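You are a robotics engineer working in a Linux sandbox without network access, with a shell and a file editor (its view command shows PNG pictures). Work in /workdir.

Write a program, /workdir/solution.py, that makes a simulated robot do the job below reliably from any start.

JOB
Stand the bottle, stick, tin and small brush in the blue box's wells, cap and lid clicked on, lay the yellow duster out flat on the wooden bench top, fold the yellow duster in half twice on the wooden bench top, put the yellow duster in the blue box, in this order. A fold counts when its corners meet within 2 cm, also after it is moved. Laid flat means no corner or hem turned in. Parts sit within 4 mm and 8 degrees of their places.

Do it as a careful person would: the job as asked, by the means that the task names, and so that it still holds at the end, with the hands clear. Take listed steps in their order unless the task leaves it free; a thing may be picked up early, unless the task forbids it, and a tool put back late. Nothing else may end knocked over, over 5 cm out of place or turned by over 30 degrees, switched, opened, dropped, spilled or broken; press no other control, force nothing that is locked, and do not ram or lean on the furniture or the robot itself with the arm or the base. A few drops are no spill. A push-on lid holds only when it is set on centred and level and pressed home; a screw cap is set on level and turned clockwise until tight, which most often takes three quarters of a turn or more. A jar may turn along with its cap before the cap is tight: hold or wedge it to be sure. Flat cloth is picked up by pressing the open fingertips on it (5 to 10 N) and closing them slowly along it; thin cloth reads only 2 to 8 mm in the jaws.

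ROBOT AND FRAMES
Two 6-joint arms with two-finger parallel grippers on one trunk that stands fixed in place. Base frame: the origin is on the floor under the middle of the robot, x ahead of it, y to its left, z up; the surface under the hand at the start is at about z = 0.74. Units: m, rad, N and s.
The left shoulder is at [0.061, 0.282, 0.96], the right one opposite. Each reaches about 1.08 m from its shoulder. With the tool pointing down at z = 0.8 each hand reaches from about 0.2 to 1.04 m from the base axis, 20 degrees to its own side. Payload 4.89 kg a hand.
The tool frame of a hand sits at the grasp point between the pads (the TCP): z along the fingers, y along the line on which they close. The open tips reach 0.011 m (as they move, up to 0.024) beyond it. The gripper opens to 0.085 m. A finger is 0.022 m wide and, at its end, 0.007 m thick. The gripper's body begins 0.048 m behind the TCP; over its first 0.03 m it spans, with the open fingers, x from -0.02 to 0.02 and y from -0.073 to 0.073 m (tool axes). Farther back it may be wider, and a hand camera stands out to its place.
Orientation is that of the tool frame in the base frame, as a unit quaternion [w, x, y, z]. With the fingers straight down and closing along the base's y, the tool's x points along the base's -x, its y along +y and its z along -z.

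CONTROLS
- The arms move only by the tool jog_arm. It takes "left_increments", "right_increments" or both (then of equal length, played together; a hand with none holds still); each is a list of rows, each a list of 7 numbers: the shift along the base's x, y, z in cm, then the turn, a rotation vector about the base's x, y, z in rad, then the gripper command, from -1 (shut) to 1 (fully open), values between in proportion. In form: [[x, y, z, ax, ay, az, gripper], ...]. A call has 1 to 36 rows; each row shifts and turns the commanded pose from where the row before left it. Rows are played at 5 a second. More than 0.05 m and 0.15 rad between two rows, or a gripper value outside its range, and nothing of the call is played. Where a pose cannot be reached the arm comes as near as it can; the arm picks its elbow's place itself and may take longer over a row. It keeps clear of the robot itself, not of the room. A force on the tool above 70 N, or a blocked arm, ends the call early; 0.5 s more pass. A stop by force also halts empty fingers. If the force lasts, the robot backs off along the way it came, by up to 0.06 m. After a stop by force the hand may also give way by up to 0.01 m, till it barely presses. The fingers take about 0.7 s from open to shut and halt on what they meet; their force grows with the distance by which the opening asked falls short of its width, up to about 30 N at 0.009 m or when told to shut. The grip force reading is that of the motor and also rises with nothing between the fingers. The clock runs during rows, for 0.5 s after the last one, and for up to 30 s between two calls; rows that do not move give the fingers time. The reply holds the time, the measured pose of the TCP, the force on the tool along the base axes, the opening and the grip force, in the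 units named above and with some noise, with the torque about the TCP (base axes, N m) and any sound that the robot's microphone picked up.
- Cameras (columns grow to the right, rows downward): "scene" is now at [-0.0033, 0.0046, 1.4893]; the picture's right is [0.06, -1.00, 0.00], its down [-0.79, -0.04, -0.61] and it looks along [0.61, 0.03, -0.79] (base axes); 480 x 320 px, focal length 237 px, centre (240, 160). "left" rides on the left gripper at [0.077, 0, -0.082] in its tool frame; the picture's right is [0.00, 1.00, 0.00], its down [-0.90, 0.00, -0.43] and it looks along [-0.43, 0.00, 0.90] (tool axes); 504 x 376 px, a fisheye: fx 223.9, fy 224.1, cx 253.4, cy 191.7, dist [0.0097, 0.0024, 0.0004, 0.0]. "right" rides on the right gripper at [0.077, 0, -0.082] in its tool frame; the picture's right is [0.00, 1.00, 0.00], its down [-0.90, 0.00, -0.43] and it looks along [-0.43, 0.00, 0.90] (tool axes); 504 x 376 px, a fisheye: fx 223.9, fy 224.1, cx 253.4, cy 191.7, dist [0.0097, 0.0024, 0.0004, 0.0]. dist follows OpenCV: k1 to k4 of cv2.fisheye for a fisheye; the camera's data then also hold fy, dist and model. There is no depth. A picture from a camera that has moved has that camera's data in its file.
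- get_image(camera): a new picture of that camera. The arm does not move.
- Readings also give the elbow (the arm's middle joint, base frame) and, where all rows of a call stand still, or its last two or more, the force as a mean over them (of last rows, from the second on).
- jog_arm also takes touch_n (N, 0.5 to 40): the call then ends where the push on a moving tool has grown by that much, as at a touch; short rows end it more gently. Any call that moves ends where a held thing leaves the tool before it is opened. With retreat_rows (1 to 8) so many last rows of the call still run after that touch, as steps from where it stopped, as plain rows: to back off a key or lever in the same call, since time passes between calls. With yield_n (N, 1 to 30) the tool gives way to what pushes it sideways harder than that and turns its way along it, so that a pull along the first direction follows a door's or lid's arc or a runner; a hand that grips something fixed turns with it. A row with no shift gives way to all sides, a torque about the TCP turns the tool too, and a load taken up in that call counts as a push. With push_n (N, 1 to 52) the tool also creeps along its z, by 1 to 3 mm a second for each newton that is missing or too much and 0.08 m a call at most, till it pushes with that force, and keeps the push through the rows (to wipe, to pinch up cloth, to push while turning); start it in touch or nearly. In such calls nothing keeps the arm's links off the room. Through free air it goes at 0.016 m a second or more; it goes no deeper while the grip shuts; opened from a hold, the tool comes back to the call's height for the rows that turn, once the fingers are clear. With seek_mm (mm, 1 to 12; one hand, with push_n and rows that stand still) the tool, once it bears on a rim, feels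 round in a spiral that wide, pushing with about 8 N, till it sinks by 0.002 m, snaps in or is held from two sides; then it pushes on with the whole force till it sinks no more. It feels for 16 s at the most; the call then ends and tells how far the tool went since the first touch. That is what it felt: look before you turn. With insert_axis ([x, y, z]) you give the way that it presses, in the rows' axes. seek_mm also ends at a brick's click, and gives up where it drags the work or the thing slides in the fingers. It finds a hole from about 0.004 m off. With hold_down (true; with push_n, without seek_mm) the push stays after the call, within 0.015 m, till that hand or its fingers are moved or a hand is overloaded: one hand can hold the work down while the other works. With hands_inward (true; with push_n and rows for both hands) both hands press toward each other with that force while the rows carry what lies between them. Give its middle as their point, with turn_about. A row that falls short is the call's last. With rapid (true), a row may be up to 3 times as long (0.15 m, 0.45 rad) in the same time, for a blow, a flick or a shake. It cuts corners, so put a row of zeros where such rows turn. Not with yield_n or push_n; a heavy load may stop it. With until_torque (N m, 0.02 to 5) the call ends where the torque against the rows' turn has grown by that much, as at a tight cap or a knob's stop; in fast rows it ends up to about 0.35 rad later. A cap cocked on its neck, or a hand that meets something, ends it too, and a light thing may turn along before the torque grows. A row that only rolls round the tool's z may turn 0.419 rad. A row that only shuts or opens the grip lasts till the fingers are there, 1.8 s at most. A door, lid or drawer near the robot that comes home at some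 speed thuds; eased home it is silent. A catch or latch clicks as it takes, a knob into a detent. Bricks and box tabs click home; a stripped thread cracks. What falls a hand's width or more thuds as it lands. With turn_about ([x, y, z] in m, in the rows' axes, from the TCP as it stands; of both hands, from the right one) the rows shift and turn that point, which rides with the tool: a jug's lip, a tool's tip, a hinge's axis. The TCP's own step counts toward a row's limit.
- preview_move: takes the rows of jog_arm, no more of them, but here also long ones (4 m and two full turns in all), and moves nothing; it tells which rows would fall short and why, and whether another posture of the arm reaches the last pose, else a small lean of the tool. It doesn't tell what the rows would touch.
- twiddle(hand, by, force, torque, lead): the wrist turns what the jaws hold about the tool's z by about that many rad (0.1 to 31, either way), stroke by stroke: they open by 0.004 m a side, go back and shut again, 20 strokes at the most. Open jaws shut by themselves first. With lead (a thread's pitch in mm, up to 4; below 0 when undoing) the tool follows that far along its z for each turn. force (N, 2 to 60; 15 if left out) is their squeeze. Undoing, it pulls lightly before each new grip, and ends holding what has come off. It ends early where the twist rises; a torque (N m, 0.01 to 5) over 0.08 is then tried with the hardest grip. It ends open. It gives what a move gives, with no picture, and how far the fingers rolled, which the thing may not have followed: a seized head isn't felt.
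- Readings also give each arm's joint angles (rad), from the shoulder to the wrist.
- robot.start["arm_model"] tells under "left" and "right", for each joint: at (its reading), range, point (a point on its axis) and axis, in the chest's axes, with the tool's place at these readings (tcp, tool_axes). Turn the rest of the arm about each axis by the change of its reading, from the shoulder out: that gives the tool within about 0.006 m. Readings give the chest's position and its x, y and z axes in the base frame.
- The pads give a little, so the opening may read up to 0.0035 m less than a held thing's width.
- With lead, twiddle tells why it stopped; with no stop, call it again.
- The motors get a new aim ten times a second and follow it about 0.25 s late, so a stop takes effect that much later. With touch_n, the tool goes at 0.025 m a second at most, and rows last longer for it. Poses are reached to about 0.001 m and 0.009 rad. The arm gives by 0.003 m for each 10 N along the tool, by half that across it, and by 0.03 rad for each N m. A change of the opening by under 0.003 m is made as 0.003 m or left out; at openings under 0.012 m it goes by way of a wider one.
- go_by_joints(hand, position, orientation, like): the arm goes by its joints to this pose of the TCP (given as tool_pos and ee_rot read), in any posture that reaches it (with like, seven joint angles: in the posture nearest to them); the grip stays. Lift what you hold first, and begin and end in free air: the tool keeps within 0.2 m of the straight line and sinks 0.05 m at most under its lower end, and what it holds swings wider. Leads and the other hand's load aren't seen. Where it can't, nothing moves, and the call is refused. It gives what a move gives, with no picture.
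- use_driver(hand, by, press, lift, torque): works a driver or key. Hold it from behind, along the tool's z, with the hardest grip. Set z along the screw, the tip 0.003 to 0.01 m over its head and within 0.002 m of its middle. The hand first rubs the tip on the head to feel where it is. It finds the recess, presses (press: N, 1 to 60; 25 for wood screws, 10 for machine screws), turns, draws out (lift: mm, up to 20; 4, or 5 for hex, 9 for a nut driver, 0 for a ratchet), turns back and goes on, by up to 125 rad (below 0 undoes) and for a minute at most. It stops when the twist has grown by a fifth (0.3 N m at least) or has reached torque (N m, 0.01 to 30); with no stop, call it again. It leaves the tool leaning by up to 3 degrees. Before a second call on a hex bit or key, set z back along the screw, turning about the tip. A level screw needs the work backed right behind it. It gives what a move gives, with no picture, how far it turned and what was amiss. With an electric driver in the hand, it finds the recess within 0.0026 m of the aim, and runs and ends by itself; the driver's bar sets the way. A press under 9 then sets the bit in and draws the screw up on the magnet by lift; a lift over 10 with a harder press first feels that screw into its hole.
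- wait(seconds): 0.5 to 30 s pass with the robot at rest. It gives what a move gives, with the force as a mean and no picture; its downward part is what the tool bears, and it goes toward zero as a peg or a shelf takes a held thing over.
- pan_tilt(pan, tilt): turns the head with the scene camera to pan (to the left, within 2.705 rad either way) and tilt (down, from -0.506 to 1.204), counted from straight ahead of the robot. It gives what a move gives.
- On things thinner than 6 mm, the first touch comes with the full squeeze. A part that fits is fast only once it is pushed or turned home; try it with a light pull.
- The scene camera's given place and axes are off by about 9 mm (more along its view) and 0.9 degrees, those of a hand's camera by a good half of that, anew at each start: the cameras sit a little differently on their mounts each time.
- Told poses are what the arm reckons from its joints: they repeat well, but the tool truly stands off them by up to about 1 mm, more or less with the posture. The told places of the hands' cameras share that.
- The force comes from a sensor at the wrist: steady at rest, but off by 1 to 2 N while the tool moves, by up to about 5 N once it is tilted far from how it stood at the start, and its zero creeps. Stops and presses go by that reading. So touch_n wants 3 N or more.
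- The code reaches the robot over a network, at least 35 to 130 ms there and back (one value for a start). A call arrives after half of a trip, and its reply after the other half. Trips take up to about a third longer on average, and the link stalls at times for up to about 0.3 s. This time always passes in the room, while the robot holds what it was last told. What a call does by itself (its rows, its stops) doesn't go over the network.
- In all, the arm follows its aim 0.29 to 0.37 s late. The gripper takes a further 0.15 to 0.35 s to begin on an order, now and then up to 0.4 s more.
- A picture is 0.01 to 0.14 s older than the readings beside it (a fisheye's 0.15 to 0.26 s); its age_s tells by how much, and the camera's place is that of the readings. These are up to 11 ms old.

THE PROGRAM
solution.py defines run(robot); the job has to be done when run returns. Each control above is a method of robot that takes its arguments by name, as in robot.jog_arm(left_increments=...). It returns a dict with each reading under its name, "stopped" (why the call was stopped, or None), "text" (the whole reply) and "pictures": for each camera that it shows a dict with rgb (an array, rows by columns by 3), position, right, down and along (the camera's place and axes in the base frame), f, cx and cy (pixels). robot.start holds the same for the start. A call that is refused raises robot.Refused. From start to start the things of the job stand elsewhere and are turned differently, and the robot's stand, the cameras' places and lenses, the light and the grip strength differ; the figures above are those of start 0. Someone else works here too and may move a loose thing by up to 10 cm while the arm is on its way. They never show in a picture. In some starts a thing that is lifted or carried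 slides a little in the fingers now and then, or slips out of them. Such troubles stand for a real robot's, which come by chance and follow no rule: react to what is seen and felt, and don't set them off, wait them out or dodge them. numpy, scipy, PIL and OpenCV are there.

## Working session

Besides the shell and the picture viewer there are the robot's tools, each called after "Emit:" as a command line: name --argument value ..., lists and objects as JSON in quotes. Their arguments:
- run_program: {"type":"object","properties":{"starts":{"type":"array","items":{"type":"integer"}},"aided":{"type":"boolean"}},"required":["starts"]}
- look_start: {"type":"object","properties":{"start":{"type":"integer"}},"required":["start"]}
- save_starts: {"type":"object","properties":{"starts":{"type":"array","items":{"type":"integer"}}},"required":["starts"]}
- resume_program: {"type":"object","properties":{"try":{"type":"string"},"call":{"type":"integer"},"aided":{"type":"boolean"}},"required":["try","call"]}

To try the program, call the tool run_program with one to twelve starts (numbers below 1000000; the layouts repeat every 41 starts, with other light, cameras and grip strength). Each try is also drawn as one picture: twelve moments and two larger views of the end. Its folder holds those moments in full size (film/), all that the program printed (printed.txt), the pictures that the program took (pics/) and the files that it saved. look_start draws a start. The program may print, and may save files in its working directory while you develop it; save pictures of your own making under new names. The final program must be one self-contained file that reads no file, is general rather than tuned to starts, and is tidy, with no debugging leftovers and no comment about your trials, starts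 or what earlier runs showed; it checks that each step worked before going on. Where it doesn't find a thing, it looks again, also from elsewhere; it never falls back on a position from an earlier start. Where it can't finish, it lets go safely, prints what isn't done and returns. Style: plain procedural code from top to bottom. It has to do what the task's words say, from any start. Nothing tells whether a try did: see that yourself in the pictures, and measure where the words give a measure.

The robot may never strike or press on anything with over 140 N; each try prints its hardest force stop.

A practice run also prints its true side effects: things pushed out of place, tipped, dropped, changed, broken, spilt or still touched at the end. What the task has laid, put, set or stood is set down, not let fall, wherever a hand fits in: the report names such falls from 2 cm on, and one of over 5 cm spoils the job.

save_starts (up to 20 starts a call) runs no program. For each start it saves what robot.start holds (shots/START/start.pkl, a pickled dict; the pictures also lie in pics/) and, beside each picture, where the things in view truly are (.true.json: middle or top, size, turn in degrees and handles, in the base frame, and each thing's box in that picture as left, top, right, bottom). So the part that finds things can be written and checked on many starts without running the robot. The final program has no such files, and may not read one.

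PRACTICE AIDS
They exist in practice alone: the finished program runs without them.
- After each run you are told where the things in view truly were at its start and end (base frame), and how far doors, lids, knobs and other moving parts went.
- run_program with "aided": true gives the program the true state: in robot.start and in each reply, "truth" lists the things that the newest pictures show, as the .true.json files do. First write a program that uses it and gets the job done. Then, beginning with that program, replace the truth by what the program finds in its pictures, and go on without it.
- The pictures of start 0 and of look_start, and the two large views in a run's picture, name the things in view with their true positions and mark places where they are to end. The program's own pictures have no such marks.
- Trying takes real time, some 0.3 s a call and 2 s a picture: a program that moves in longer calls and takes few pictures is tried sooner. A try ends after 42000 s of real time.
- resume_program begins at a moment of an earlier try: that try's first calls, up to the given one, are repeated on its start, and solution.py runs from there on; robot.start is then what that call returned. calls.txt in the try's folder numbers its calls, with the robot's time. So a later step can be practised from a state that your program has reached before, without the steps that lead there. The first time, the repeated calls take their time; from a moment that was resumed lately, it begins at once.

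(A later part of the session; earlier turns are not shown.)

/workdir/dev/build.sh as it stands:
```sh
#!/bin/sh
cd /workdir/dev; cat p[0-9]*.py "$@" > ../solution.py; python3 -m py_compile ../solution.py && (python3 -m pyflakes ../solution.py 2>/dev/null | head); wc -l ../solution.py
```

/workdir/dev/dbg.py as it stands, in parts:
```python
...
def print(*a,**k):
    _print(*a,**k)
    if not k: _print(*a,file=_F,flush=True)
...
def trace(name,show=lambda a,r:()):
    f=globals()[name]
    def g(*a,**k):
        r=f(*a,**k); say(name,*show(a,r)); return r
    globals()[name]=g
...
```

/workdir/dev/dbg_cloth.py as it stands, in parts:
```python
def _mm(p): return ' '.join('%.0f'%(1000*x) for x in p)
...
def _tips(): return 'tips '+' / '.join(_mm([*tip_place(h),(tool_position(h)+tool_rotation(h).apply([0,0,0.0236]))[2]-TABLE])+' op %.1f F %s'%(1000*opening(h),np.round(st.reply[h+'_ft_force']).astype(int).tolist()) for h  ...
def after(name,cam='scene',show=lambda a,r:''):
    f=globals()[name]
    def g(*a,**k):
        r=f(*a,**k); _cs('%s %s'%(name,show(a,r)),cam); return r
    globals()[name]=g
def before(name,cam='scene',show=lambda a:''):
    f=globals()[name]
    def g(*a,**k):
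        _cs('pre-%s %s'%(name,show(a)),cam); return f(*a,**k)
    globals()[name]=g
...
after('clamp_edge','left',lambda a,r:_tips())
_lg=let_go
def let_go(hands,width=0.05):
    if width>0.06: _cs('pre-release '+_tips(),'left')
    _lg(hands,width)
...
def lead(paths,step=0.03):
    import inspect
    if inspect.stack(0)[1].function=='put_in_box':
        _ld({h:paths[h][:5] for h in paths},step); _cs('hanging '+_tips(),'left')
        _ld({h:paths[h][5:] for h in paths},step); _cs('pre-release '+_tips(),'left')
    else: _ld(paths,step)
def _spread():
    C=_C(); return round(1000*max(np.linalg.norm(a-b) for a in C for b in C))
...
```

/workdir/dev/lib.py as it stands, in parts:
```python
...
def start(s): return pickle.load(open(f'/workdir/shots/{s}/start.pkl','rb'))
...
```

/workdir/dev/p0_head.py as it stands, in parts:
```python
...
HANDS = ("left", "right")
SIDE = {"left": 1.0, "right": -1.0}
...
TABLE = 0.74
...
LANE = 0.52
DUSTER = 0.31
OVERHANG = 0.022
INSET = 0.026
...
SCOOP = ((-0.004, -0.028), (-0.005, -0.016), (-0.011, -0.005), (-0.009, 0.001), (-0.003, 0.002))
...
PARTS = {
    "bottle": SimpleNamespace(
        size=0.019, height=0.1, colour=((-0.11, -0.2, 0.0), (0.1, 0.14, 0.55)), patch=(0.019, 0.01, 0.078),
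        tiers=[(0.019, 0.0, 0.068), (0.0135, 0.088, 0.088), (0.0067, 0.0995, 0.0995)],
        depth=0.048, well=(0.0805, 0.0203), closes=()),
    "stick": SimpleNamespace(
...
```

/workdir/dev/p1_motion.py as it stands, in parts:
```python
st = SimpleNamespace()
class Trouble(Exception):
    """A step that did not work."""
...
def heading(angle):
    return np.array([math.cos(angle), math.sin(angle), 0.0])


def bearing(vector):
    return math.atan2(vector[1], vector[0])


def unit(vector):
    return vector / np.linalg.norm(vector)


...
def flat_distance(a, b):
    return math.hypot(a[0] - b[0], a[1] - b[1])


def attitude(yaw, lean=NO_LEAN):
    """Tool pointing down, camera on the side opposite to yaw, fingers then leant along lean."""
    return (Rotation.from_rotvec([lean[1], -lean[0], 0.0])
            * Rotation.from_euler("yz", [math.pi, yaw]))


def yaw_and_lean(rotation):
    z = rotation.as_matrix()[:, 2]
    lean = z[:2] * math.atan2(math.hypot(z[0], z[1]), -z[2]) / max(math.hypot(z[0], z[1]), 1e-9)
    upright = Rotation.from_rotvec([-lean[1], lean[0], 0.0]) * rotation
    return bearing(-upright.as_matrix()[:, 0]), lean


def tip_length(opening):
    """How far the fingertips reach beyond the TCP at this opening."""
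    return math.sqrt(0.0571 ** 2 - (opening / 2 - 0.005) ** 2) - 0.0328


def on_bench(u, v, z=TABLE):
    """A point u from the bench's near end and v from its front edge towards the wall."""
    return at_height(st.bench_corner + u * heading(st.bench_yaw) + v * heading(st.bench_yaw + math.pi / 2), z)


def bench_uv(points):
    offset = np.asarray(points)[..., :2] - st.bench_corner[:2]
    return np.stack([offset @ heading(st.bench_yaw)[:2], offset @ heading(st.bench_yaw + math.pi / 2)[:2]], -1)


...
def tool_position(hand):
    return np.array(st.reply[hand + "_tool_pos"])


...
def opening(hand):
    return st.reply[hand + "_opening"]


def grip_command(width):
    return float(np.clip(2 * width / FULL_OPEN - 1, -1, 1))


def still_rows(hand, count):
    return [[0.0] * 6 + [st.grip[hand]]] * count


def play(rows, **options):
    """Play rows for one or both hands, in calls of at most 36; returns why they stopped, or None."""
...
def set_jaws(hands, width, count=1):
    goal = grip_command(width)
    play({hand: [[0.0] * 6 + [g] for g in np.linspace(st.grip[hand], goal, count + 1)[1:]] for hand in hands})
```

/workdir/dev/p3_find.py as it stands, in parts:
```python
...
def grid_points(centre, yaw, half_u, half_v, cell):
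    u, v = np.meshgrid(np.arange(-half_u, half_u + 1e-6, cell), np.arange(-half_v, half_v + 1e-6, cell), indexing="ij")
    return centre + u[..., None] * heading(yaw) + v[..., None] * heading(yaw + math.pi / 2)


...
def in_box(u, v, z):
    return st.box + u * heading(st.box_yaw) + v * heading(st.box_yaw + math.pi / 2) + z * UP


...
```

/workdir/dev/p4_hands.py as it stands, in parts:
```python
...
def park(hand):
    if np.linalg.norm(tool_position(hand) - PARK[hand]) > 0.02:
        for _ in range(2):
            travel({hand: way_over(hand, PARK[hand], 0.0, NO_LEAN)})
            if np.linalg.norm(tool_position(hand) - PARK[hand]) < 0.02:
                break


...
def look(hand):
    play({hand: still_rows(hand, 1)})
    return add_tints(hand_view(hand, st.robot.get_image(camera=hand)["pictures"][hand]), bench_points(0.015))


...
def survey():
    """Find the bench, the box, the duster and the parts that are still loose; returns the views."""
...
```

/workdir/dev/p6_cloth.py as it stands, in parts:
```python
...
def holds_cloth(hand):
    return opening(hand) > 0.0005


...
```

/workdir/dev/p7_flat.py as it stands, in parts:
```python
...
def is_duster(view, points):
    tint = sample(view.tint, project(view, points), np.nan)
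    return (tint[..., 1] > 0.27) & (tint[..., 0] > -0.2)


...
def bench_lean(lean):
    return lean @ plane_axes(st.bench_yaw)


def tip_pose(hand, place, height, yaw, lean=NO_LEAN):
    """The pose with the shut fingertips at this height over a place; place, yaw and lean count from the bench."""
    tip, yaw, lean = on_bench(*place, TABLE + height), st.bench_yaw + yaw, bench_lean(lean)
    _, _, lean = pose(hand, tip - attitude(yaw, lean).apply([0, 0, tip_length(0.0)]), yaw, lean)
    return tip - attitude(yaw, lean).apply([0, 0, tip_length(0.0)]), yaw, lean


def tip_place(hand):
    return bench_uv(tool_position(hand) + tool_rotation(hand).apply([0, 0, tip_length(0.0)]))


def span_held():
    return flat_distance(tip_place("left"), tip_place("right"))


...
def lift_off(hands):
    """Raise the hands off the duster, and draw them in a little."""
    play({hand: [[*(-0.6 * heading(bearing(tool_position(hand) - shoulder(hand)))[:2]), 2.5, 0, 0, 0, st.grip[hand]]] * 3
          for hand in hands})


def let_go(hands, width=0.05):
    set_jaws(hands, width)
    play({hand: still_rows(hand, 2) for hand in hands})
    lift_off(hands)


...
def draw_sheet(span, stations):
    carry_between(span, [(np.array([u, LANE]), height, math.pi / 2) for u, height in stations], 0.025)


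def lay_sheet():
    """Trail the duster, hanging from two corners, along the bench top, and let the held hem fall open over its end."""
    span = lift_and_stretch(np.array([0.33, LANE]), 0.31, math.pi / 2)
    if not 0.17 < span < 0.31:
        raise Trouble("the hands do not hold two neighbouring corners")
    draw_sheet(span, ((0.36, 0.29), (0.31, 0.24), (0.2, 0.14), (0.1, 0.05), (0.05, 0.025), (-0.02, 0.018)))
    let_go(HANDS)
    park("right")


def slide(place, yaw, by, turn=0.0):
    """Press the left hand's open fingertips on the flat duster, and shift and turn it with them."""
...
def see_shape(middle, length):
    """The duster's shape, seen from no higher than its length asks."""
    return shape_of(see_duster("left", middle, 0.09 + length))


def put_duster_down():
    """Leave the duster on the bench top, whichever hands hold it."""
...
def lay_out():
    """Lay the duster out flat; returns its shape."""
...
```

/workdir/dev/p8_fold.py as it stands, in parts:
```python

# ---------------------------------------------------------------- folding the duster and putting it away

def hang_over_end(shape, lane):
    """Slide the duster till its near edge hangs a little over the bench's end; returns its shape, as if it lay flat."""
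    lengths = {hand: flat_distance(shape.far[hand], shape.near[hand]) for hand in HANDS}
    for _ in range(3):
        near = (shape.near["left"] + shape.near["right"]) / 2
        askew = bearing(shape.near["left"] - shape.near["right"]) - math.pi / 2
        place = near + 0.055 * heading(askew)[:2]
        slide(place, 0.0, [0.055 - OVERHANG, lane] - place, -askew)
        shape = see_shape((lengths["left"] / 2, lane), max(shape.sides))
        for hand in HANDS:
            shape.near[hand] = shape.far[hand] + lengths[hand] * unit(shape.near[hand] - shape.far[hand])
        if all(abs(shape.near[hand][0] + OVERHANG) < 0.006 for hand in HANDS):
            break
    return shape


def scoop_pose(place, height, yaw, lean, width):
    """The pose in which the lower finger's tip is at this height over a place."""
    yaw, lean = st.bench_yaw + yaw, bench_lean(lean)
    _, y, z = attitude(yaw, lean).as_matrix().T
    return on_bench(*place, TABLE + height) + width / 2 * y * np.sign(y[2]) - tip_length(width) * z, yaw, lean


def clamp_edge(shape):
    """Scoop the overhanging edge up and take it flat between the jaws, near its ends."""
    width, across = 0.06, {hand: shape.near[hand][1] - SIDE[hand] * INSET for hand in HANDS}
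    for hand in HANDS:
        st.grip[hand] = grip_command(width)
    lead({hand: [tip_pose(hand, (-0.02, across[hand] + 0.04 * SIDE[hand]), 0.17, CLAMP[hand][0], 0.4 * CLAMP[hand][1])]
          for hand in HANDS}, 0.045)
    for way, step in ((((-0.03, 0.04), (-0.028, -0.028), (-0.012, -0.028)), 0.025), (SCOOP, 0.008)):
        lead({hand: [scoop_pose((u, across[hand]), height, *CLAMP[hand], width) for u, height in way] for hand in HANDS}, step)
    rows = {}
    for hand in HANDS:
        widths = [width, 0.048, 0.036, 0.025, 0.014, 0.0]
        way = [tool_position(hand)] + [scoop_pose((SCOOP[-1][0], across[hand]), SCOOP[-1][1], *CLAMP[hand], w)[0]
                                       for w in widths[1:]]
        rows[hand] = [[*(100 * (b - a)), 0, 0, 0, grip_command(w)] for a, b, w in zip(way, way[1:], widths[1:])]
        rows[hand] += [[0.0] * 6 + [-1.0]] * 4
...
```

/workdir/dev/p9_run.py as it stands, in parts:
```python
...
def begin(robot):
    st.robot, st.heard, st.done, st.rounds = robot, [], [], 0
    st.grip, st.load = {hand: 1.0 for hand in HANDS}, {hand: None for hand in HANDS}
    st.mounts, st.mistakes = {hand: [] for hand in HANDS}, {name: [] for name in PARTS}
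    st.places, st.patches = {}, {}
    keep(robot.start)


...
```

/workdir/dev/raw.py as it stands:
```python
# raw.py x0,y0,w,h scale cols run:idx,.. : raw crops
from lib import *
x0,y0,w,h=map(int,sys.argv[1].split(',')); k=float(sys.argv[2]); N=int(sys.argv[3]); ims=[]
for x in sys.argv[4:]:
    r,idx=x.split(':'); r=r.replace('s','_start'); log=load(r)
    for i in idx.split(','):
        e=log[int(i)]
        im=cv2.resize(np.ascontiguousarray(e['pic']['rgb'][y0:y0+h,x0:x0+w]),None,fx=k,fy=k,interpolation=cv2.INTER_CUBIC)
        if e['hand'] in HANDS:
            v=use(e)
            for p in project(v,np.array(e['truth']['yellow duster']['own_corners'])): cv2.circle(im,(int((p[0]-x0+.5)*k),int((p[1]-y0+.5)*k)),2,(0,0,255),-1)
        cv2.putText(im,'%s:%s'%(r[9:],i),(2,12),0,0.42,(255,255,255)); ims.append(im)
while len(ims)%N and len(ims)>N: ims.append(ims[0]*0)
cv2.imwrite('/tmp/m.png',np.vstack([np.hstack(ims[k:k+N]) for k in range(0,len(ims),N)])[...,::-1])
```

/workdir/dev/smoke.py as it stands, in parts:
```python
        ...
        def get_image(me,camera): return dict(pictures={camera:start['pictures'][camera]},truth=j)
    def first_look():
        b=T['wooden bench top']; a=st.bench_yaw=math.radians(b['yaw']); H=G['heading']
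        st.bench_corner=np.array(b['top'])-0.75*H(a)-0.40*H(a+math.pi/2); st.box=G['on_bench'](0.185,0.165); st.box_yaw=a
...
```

View /tmp/m.png

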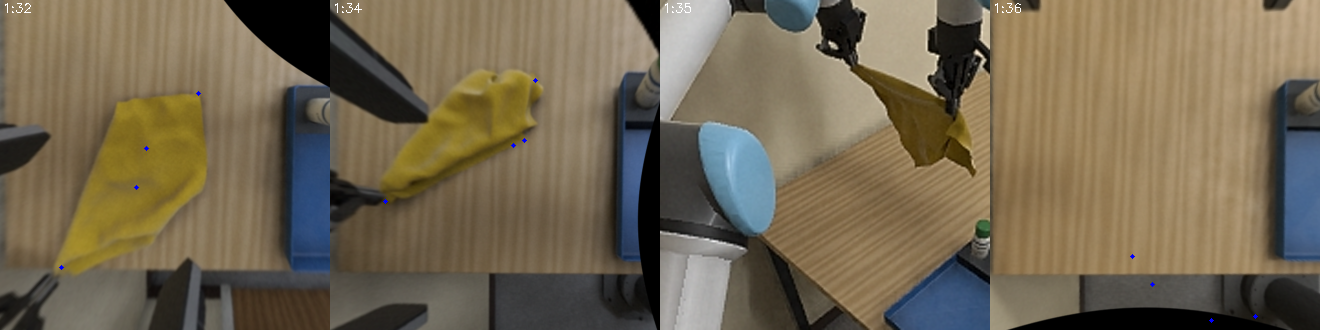

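```bash
cd /workdir/dev; cp p8_fold.py old_p8_048.py; cp p7_flat.py old_p7_048.py; cp p0_head.py old_p0_048.py
python3 - <<'E'
import re
s=open('p0_head.py').read()
a=s.index('OVERHANG ='); b=s.index('SCOOP =')
s=s[:a]+'''OVERHANG = 0.016
INSET = 0.026
TURN_SLIP = 1.09
SPLAY = {"left": 0.0, "right": 0.25}
MOST_TILT = {"left": 1.1, "right": 0.69}
LANDING = 0.004
HANG = ((0.003, 0.03, 1.0), (0.02, 0.15, 0.5), (-0.045, 0.29, 0.1), (-0.04, 0.26, 0.1), (0.06, 0.235, 0.1), (0.17, 0.17, 0.25))
DRAPE = ((0.21, 0.12, 0.4), (0.255, 0.09, 0.45), (0.145, 0.095, 0.55), (0.09, 0.06, 0.7), (0.06, 0.04, 0.7))
'''+s[b:]
open('p0_head.py','w').write(s)

s=open('p7_flat.py').read()
s=s.replace('''def let_go(hands, width=0.05):
    set_jaws(hands, width)''','''def let_go(hands):
    set_jaws(hands, 0.05)''')
s=s.replace('''    draw_sheet(span, ((0.36, 0.29), (0.31, 0.24), (0.2, 0.14), (0.1, 0.05), (0.05, 0.025), (-0.02, 0.018)))
''','''    draw_sheet(span, ((0.36, 0.29), (0.31, 0.24), (0.2, 0.14), (0.1, 0.05), (0.06, 0.025)))
    if share_behind() > 0.3:
        draw_sheet(span, [(-0.02, 0.018)])
''')
s=s.replace('''def lay_sheet():''','''def share_behind():
    """How much of the bench top behind the hands the trailing duster covers."""
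    points = grid_points(on_bench(0.22, LANE), st.bench_yaw, 0.08, 0.15, 0.005)
    return np.any([is_duster(look(hand), points) for hand in HANDS], 0).mean()


def lay_sheet():''')
s=s.replace('''    """Trail the duster, hanging from two corners, along the bench top, and let the held hem fall open over its end."""''',
'''    """Trail the duster along the bench top by two corners; if enough of it lies there, let the hem fall open over the end."""''')
open('p7_flat.py','w').write(s)

open('p8_fold.py','w').write('''

# ---------------------------------------------------------------- folding the duster and putting it away

def hang_over_end(shape, lane):
    """Slide the duster till its near edge hangs a little over the bench's end; returns its shape, as if it lay flat."""
    lengths = {hand: flat_distance(shape.far[hand], shape.near[hand]) for hand in HANDS}
    for _ in range(4):
        near, far = ((ends["left"] + ends["right"]) / 2 for ends in (shape.near, shape.far))
        askew = bearing(shape.near["left"] - shape.near["right"]) - math.pi / 2
        way = 0.055 if near[0] > -OVERHANG else flat_distance(near, far) - 0.045
        place = near + way * heading(askew)[:2]
        slide(place, 0.0, [way - OVERHANG, lane] - place, -askew)
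        shape = see_shape((lengths["left"] / 2, lane), max(shape.sides))
        for hand in HANDS:
            shape.near[hand] = shape.far[hand] + lengths[hand] * unit(shape.near[hand] - shape.far[hand])
        if all(abs(shape.near[hand][0] + OVERHANG) < 0.006 for hand in HANDS):
            break
    return shape


def edge_attitude(hand, tilt, turn=0.0):
    """Yaw and lean of a hand that holds the near edge, its fingers tilted about that edge away from the bench's end."""
    hanging = attitude(-SIDE[hand] * math.pi / 2, np.array([0.0, SPLAY[hand]]))
    return yaw_and_lean(Rotation.from_euler("yz", [-min(tilt, MOST_TILT[hand]), turn]) * hanging)


def edge_paths(places, stations, turn=0.0):
    """Paths for the hands that hold the near edge, through stations of (way beyond their places, height, tilt)."""
    return {hand: [tip_pose(hand, places[hand] + way * heading(turn)[:2], height, *edge_attitude(hand, tilt, turn))
                   for way, height, tilt in stations] for hand in HANDS}


def scoop_pose(hand, place, height, width):
    """The pose in which the lower finger's tip is at this height over a place."""
    yaw, lean = edge_attitude(hand, MOST_TILT[hand])
    yaw, lean = st.bench_yaw + yaw, bench_lean(lean)
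    _, y, z = attitude(yaw, lean).as_matrix().T
    return on_bench(*place, TABLE + height) + width / 2 * y * np.sign(y[2]) - tip_length(width) * z, yaw, lean


def clamp_edge(shape):
    """Scoop the overhanging edge up and take it flat between the jaws, near its ends."""
    width, across = 0.06, {hand: shape.near[hand][1] - SIDE[hand] * INSET for hand in HANDS}
    for hand in HANDS:
        st.grip[hand] = grip_command(width)
    lead(edge_paths({hand: np.array([0.0, across[hand] + 0.04 * SIDE[hand]]) for hand in HANDS}, [(-0.02, 0.17, 0.35)]), 0.045)
    for way, step in ((((-0.03, 0.04), (-0.028, -0.028), (-0.012, -0.028)), 0.025), (SCOOP, 0.008)):
        lead({hand: [scoop_pose(hand, (u, across[hand]), height, width) for u, height in way] for hand in HANDS}, step)
    rows = {}
    for hand in HANDS:
        widths = [width, 0.048, 0.036, 0.025, 0.014, 0.0]
        way = [tool_position(hand)] + [scoop_pose(hand, (SCOOP[-1][0], across[hand]), SCOOP[-1][1], w)[0] for w in widths[1:]]
        rows[hand] = [[*(100 * (b - a)), 0, 0, 0, grip_command(w)] for a, b, w in zip(way, way[1:], widths[1:])]
        rows[hand] += [[0.0] * 6 + [-1.0]] * 4
    play(rows)
    if not all(holds_cloth(hand) for hand in HANDS):
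        raise Trouble("the jaws did not catch the duster's edge")


def slip_off(yaw, way):
    """Open the jaws a little, and draw the fingers back from the edge that they held."""
    set_jaws(HANDS, 0.016)
    back = [*(-20 * way * heading(yaw)[:2]), 0.08, 0, 0, 0, grip_command(0.016)]
    play({hand: still_rows(hand, 2) + [back] * 5 for hand in HANDS})
    lift_off(HANDS)
    park("right")


def see_corner(hand, near):
    """Where the hand's camera shows the corner of the duster that lies under its fingers."""
    view = look(hand)
    points = grid_points(on_bench(*near, TABLE + 0.002), st.bench_yaw, 0.04, 0.03, 0.0005)
    places = bench_uv(points[is_duster(view, points)]) * [-1, SIDE[hand]]
    if len(places) < 100:
        raise Trouble("the corner of the duster is not to be seen")
    places = places[places[:, 0] > np.percentile(places[:, 0], 99) - 0.022]
    return np.percentile(places, 98, axis=0) * [-1, SIDE[hand]]


def check_folded(shape, length, width):
    if np.any(shape.sides > [length + 0.011, width + 0.014]) or min(shape.sides) < DUSTER / 2 - 0.012 or shape.gap > 0.017:
        raise Trouble("the corners of the folded duster do not meet")
    return shape


def fold(shape, lane, width, inward):
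    """Fold the duster in half; returns its new shape.

    It is lifted by its near edge, trailed up over the bench's end till its free edge lies this far inward,
    and the held edge is laid back onto that one.
    """
    shape = hang_over_end(shape, lane)
    clamp_edge(shape)
    starts = {hand: tip_place(hand) for hand in HANDS}
    grips = {hand: starts[hand] - shape.near[hand] + [LANDING, 0.0] for hand in HANDS}
    corners = {hand: np.array([inward, shape.near[hand][1]]) for hand in HANDS}
    lead(edge_paths(starts, HANG + tuple((way + inward, height, tilt) for way, height, tilt in DRAPE)), 0.022)
    for way, height in ((0.016, 0.024), (0.0, 0.015)):
        corners = {hand: see_corner(hand, corners[hand]) for hand in HANDS}
        lead(edge_paths({hand: corners[hand] + grips[hand] for hand in HANDS}, [(way, height, 0.7)]), 0.006)
    slip_off(st.bench_yaw, 0.03)
    return check_folded(see_shape((inward + DUSTER / 4, lane), 0.8 * width), DUSTER / 2, width)


def quarter_turn(shape, lane):
    """Turn the folded duster so that its right edge is the near one; returns its new shape."""
    middle = np.array([DUSTER / 2 + 0.025, lane])
    slide(shape.middle, shape.yaw, middle - shape.middle, -math.pi / 2 - shape.yaw)
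    return see_shape(middle, DUSTER)


def put_in_box(shape, lane):
    """Carry the folded duster by its open edge, and trail it into the box."""
    clamp_edge(hang_over_end(shape, lane))
    lifted = edge_paths({hand: tip_place(hand) for hand in HANDS}, ((0.01, 0.04, 0.9), (0.06, 0.12, 0.5), (0.1, 0.2, 0.3)))
    laid = edge_paths({hand: bench_uv(in_box(0.0, SIDE[hand] * span_held() / 2, 0.0)) for hand in HANDS},
                      ((0.05, 0.2, 0.3), (0.05, 0.165, 0.3), (-0.04, 0.07, 0.45), (-0.086, 0.022, 0.5)), st.box_yaw - st.bench_yaw)
    lead({hand: lifted[hand] + laid[hand] for hand in HANDS}, 0.02)
    slip_off(st.box_yaw, 0.02)
    middle = bench_uv(in_box(-0.039, 0.0, 0.0))
    if flat_distance(check_folded(see_shape(middle, DUSTER / 2), DUSTER / 2 + 0.003, DUSTER / 2).middle, middle) > 0.032:
        raise Trouble("the duster does not lie within the box")


def pack_duster():
    st.patches.pop("duster", None)
    lane = LANE - 0.04
    for _ in range(10):
        try:
            shape = fold(lay_out(), LANE, DUSTER, 0.05)
            shape = fold(quarter_turn(shape, lane), lane, DUSTER / 2, 0.03)
            put_in_box(shape, lane)
            return
        except Trouble as trouble:
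            print("duster:", trouble)
            put_duster_down()
    raise Trouble("the duster is not folded and in the box")
''')

s=open('dbg_cloth.py').read()
a=s.index('_lg=let_go'); b=s.index('def _spread')
s=s[:a]+'''before('slip_off','left',lambda a:_tips())
trace('share_behind',lambda a,r:(r,))
trace('hang_over_end',lambda a,r:('near',*[_mm(r.near[h])+',' for h in HANDS]))
after('see_corner',None,lambda a,r:a[0]+' '+_mm(r))
'''+s[b:]
open('dbg_cloth.py','w').write(s)
E
cat smoke.py; tail -5 ../runs/047_start13/say.txt | cut -c1-150; grep -n "open 0.97" ../runs/047_start13/say.txt | head -3
```

```text
# kinematic mock: runs solution.py (with wrappers) on a saved start; parts skipped, duster outlines faked by stage
import sys,os,pickle,glob,json,math,inspect,numpy as np
from scipy.spatial.transform import Rotation as R
os.makedirs('/tmp/smoke',exist_ok=True); os.chdir('/tmp/smoke')
src=open('/workdir/solution.py').read()
for s in [int(a) for a in sys.argv[1:]] or [0]:
    G={'__name__':'sol'}; exec(compile(src,'solution.py','exec'),G); st=G['st']
    start=pickle.load(open(f'/workdir/shots/{s}/start.pkl','rb'))
    j=json.load(open(glob.glob(f'/workdir/shots/{s}/**/*scene*.true.json',recursive=True)[0])); j=j if isinstance(j,list) else j.get('things',j)
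    T={t['name']:t for t in j}
    class Robot:
        Refused=RuntimeError
        def __init__(me): me.start=dict(start,truth=j); me.r=dict(me.start); me.r['text']=''; me.r['stopped']=None
        def jog_arm(me,**k):
            r=dict(me.r); n=0
            for h in('left','right'):
                rows=k.get(h+'_increments')
                if not rows: continue
                assert 0<len(rows)<=36 and (not n or n==len(rows)); n=len(rows)
                p=np.array(r[h+'_tool_pos'],float); w,x,y,z=r[h+'_ee_rot']; q=R.from_quat([x,y,z,w]); lim=3 if k.get('rapid') else 1
                for row in rows:
                    assert len(row)==7 and np.linalg.norm(row[:3])<=5*lim and np.linalg.norm(row[3:6])<=.15*lim and -1<=row[6]<=1,row
                    if 'touch_n' in k and row is not rows[0] and (abs(row[2])<1e-6 or p[2]<0.765): continue
                    p=p+np.array(row[:3])/100; q=R.from_rotvec(row[3:6])*q
                x,y,z,w=q.as_quat(); r[h+'_tool_pos']=p; r[h+'_ee_rot']=[w,x,y,z]; r[h+'_opening']=max(.002,(row[6]+1)/2*.085)
            r['time_s']+=.5+n/5; me.r=r; return r
        def wait(me,seconds): return me.r
        def preview_move(me,**k): return dict(text='')
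        def get_image(me,camera): return dict(pictures={camera:start['pictures'][camera]},truth=j)
    def first_look():
        b=T['wooden bench top']; a=st.bench_yaw=math.radians(b['yaw']); H=G['heading']
        st.bench_corner=np.array(b['top'])-0.75*H(a)-0.40*H(a+math.pi/2); st.box=G['on_bench'](0.185,0.165); st.box_yaw=a
    def poly(*P):
        P=np.array(P,float); return np.concatenate([np.linspace(a,b,int(np.linalg.norm(b-a)/.001),endpoint=False) for a,b in zip(P,np.roll(P,-1,0))])
    rect=lambda u0,u1,v0,v1: poly((u0,v0),(u1,v0),(u1,v1),(u0,v1))
    seen=[0]
    def outline(view):
        f=[x.function for x in inspect.stack(0)]; L=G['LANE']; k=sum(n in globals().setdefault('done',[]) for n in ())
        fr={x.function:x.frame for x in inspect.stack(0)}
        if 'trail_from_corner' in f: return poly((.02,.67),(.2,.43),(.32,.41),(.29,.52))
        if 'take_two_corners' in f: return poly((.13,.69),(.09,.40),(.37,.42))
        if 'lay_sheet' in f: return rect(-.03,.24,L-.15,L+.15)
        if 'hang_over_end' in f: s=fr['hang_over_end'].f_locals; w=s['shape'].sides[1]/2; return rect(-.018,s['lengths']['left']-.022,s['lane']-w,s['lane']+w)
        if 'quarter_turn' in f: s=fr['quarter_turn'].f_locals; w=s['shape'].sides[0]/2; return rect(.03,.03+0.31,s['lane']-w,s['lane']+w)
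        if 'fold' in f and 'lay_out' not in f: s=fr['fold'].f_locals; w=s['width']/2; return rect(0.31/2-.02,0.31-.02,s['lane']-w,s['lane']+w)
        if 'put_in_box' in f: return rect(.07,.22,.09,.24)
        seen[0]+=1
        return [poly((.07,.4),(.19,.31),(.19,.53),(.07,.52)),poly((.03,.38),(.31,.38),(.3,.6),(.25,.66),(.03,.66)),rect(-.01,.25,L-.152,L+.152),rect(.015,.32,L-.152,L+.152)][min(seen[0]-1,3)]
    G.update(first_look=first_look,pack_part=lambda n:st.done.append(n),duster_outline=outline,look=lambda h:None)
    G['survey']=lambda:None; G['see_corner']=lambda h,n:n
    r=Robot(); G['run'](r); print(s,'ok, time',round(r.r['time_s']))
[322 618s p53] clamp_edge tips -3 538 4 op 2.8 F [4, 1, 9] / -3 420 4 op 5.9 F [2, 0, 6] -37 521 17 | -12 560 7 | -7 554 6 | -10 561 9 open 0.27
[326 629s p55] pre-release_edge tips 102 220 25 op 2.4 F [1, 0, 2] / 102 103 26 op 2.8 F [0, 0, 2] 90 204 59 | 96 243 34 | 100 236 29 | 99 243 32 open
[333 642s p56] see_duster  55 202 8 | 72 242 6 | 84 237 6 | 84 243 7 open 0.27
[333 642s p56] shape_of sides 163 161 yaw 6.9 gap 16 near 72 229, 76 68, far 224 241, 238 91,
IN BOX spread 50
15:[236 454s p35] see_duster  332 677 1 | 326 365 1 | 14 381 1 | 17 682 1 open 0.97
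```

```bash
cd /workdir/dev; python3 - <<'E'
s=open('smoke.py').read()
s=s.replace("return rect(0.31/2-.02,0.31-.02,s['lane']-w,s['lane']+w)","return rect(s['inward'],s['inward']+.155,s['lane']-w,s['lane']+w)")
s=s.replace("rect(-.018,s['lengths']['left']-.022,","rect(-.014,s['lengths']['left']-.016,")
s=s.replace("G['see_corner']=lambda h,n:n","""G['see_corner']=lambda h,n:n; G['share_behind']=lambda:1
    def pose(h,p,y,l=np.zeros(2),f=G['pose']):
        r=f(h,p,y,l)
        if np.abs(r[2]-l).max()>1e-6 and 'edge_paths' in [x.function for x in inspect.stack(0)]: print('  lean added',h,np.round([*G['bench_uv'](p),p[2]-.74],3),np.round(np.linalg.norm(r[2]-l),2))
        return r
    G['pose']=pose""")
open('smoke.py','w').write(s)
E
cat > dbg_skip.py <<'E'
# resume after the parts phase
def _run(robot):
    robot.start=dict(robot.start); begin(robot)
    st.grip={h:grip_command(opening(h)) for h in HANDS}
    robot.start['pictures']=robot.get_image(camera='scene')['pictures']
    first_look(); st.done=list(PARTS); survey()
    global put_duster_down
    def put_duster_down(): raise KeyError
    try: pack_duster()
    except (Trouble,KeyError) as t: print('Not done',t)
E
./build.sh; python3 smoke.py 0 39 18 1 4 2 3 2>&1 | tail -30
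```

```text
1704 ../solution.py
  lean added left [-0.028  0.686  0.193] 0.05
0 ok, time 294
  lean added left [-0.028  0.686  0.193] 0.05
39 ok, time 294
  lean added left [-0.028  0.686  0.193] 0.05
18 ok, time 295
  lean added left [-0.028  0.686  0.193] 0.05
1 ok, time 292
  lean added left [-0.028  0.686  0.193] 0.05
4 ok, time 292
  lean added left [-0.028  0.686  0.193] 0.05
2 ok, time 297
  lean added left [-0.028  0.686  0.193] 0.05
3 ok, time 293
```

```bash
cd /workdir/dev; ./build.sh dbg.py dbg_cloth.py dbg_skip.py; sed -n '234,238p' ../runs/047_start13/calls.txt
```

```text
1789 ../solution.py
234 453.6 s jog_arm
235 454.5 s jog_arm
236 454.6 s get_image
237 457.6 s jog_arm
238 458.7 s jog_arm
```

Emit:
resume_program --try "runs/047_start13" --call 236 --aided true

```text
start 13: the program ran to its end; ended at 718 s after 131 calls; force stops 0; side effects: none; picture: runs/049_start13/film.png
truly, at the start (base frame, m): cleaner bottle middle [0.48, 0.116, 0.79], turned -97.0 degrees; filler stick middle [0.649, -0.08, 0.769], turned 32.0 degrees; wax tin middle [0.769, 0.101, 0.759], turned 51.0 degrees; seam brush middle [0.683, -0.026, 0.757], turned 1.0 degrees; bottle cap middle [0.552, 0.162, 0.753], turned -112.0 degrees; tin lid middle [0.771, -0.266, 0.745], turned -127.0 degrees; yellow duster middle [0.631, 0.104, 0.757], its own corners [[0.654, 0.16, 0.75], [0.726, 0.146, 0.744], [0.559, 0.045, 0.741], [0.534, 0.107, 0.741]], 26% lying open; wooden bench top top [1.029, -0.343, 0.74], turned -45.0 degrees; blue box top [0.436, -0.082, 0.744], turned -45.0 degrees; green tray middle [0.601, -0.361, 0.752], turned -45.0 degrees; care kit box middle [0.463, -0.11, 0.756], turned -45.0 degrees
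truly, at the end (base frame, m): cleaner bottle middle [0.601, -0.133, 0.804], turned -36.0 degrees; filler stick middle [0.564, -0.17, 0.783], turned 167.0 degrees; wax tin middle [0.526, -0.207, 0.773], turned 110.0 degrees; seam brush middle [0.482, -0.252, 0.771], turned -45.0 degrees; bottle cap middle [0.601, -0.133, 0.846], turned -22.0 degrees; tin lid middle [0.526, -0.207, 0.79], turned -81.0 degrees; yellow duster middle [0.438, -0.088, 0.749], its own corners [[0.447, 0.011, 0.756], [0.443, 0.024, 0.758], [0.451, 0.015, 0.758], [0.43, 0.01, 0.749]], 26% lying open; wooden bench top top [1.029, -0.343, 0.74], turned -45.0 degrees; blue box top [0.436, -0.082, 0.744], turned -45.0 degrees; care kit box middle [0.463, -0.11, 0.756], turned -45.0 degrees; green tray middle [0.601, -0.361, 0.752], turned -45.0 degrees
F1 pairs 7 9 seen 157 313 3
F2 spread 21 seen 158 162 8
BOX spread 23 seen 157 162 10
```

```bash
cd /workdir/dev; cut -c1-210 ../runs/049_start13/say.txt | sed 's/^\[\([0-9]*\) \([0-9]*s\) /[\1 /'
```

```text
[18 p5] see_duster  330 677 1 | 324 364 1 | 12 381 1 | 15 682 1 open 0.97
[18 p5] shape_of sides 313 305 yaw -1.4 gap 6 near 14 682, 11 375, far 330 677, 323 365,
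[26 p6] see_duster  299 671 1 | 299 362 1 | -13 369 -6 | -13 676 -3 open 0.97
[26 p6] shape_of sides 312 307 yaw -0.6 gap 10 near -13 677, -13 365, far 297 670, 297 363,
[26 p6] hang_over_end near -19 677, -14 365,
[31 p7] clamp_edge tips -2 651 3 op 1.8 F [3, 1, 6] / -3 391 2 op 1.8 F [1, 2, 2] 299 671 1 | 299 362 1 | -10 369 12 | -14 677 8 open 0.98
[35 p8] see_corner left 37 673 37 671 4 | 38 361 5 | 100 371 50 | 99 678 49 open 0.57
[37 p9] see_corner right 37 363 37 671 4 | 38 361 5 | 100 371 50 | 99 678 49 open 0.57
[40 p10] see_corner left 41 663 37 671 4 | 37 361 4 | 60 367 35 | 65 673 34 open 0.51
[42 p11] see_corner right 38 363 37 671 4 | 37 361 4 | 60 367 35 | 65 673 34 open 0.51
[44 p12] pre-slip_off tips 60 637 15 op 1.8 F [2, 1, 2] / 54 389 16 op 1.8 F [0, 1, 2] 37 671 4 | 37 361 4 | 45 367 26 | 51 663 24 open 0.51
[51 p13] see_duster  36 672 1 | 37 361 1 | 43 368 3 | 44 672 2 open 0.51
[51 p13] shape_of sides 157 313 yaw 0.2 gap 3 near 34 673, 36 360, far 192 676, 190 360,
F1 pairs 7 9 seen 157 313 3
[59 p14] see_duster  316 577 1 | 22 550 1 | 34 548 3 | 307 565 2 open 0.49
[59 p14] shape_of sides 305 156 yaw 4.5 gap 11 near 19 550, 30 394, far 317 576, 343 420,
[67 p15] see_duster  298 559 1 | -17 559 -2 | -5 555 2 | 290 548 2 open 0.51
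[67 p15] shape_of sides 314 156 yaw -0.3 gap 4 near -18 558, -19 402, far 296 557, 298 401,
[75 p16] see_duster  292 562 1 | -24 559 -7 | -15 557 -1 | 285 551 2 open 0.5
[75 p16] shape_of sides 311 156 yaw 0.1 gap 5 near -23 560, -21 404, far 291 561, 290 405,
[83 p17] see_duster  281 590 1 | -27 557 -11 | -18 554 -4 | 279 579 2 open 0.51
[83 p17] shape_of sides 309 157 yaw 5.8 gap 8 near -25 556, -16 401, far 280 588, 296 432,
[83 p17] hang_over_end near -17 557, -17 401,
[88 p18] clamp_edge tips -3 532 3 op 2.4 F [4, 0, 9] / -2 428 4 op 2.4 F [2, -1, 7] 280 587 1 | -29 554 16 | -19 552 13 | 278 576 2 open 0.5
[92 p19] see_corner left 30 561 36 574 1 | 69 556 60 | 76 553 53 | 30 559 1 open 0.29
[94 p20] see_corner right 27 425 36 574 1 | 69 556 60 | 76 553 53 | 30 559 1 open 0.29
[97 p21] see_corner left 1 574 36 574 1 | 45 559 45 | 52 556 38 | 30 559 1 open 0.26
[99 p22] see_corner right 31 424 36 574 1 | 45 559 45 | 52 556 38 | 30 559 1 open 0.26
[101 p23] pre-slip_off tips 20 549 16 op 2.1 F [2, 0, 2] / 49 451 15 op 2.1 F [1, 2, 3] -0 567 2 | 1 573 37 | 8 569 30 | 0 554 1 open 0.24
[108 p24] see_duster  0 566 1 | -13 570 -2 | -1 568 3 | 0 554 1 open 0.26
[108 p24] shape_of sides 158 162 yaw 10.2 gap 8 near -14 569, 24 412, far 147 598, 173 438,
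F2 spread 21 seen 158 162 8
[116 p25] see_duster  -3 554 1 | -16 560 -1 | -5 555 3 | -6 542 0 open 0.26
[116 p25] shape_of sides 160 162 yaw -1.4 gap 9 near -18 560, -19 398, far 145 554, 140 394,
[116 p25] hang_over_end near -19 560, -11 398,
[121 p26] clamp_edge tips -2 533 7 op 2.8 F [5, 0, 14] / -1 424 10 op 2.8 F [4, -2, 15] -3 553 6 | -17 558 12 | -7 555 8 | -3 540 5 open 0.26
[124 p27] pre-slip_off tips 98 220 19 op 2.4 F [1, 0, 2] / 96 108 16 op 2.4 F [2, 0, 8] 97 239 18 | 90 245 31 | 96 241 22 | 97 226 18 open 0.24
[131 p28] see_duster  88 237 16 | 76 243 18 | 88 243 18 | 76 224 9 open 0.26
[131 p28] shape_of sides 157 162 yaw -1.5 gap 10 near 76 244, 72 81, far 233 237, 230 76,
BOX spread 23 seen 157 162 10
```

```bash
cd /workdir/dev; rm -f /tmp/m.png; python3 show.py -n 5 -s 300 -c 0.15,0.5,0.2 049s13:13,14,15,17,24; mv /tmp/m.png /tmp/a.png; python3 raw.py 60,0,375,300 0.8 5 049s13:8,10,12,19,21; python3 -c "
import cv2,numpy as np
cv2.imwrite('/tmp/m.png',np.vstack([cv2.imread('/tmp/a.png'),cv2.imread('/tmp/m.png')]))"
```

```text
(no output)
```

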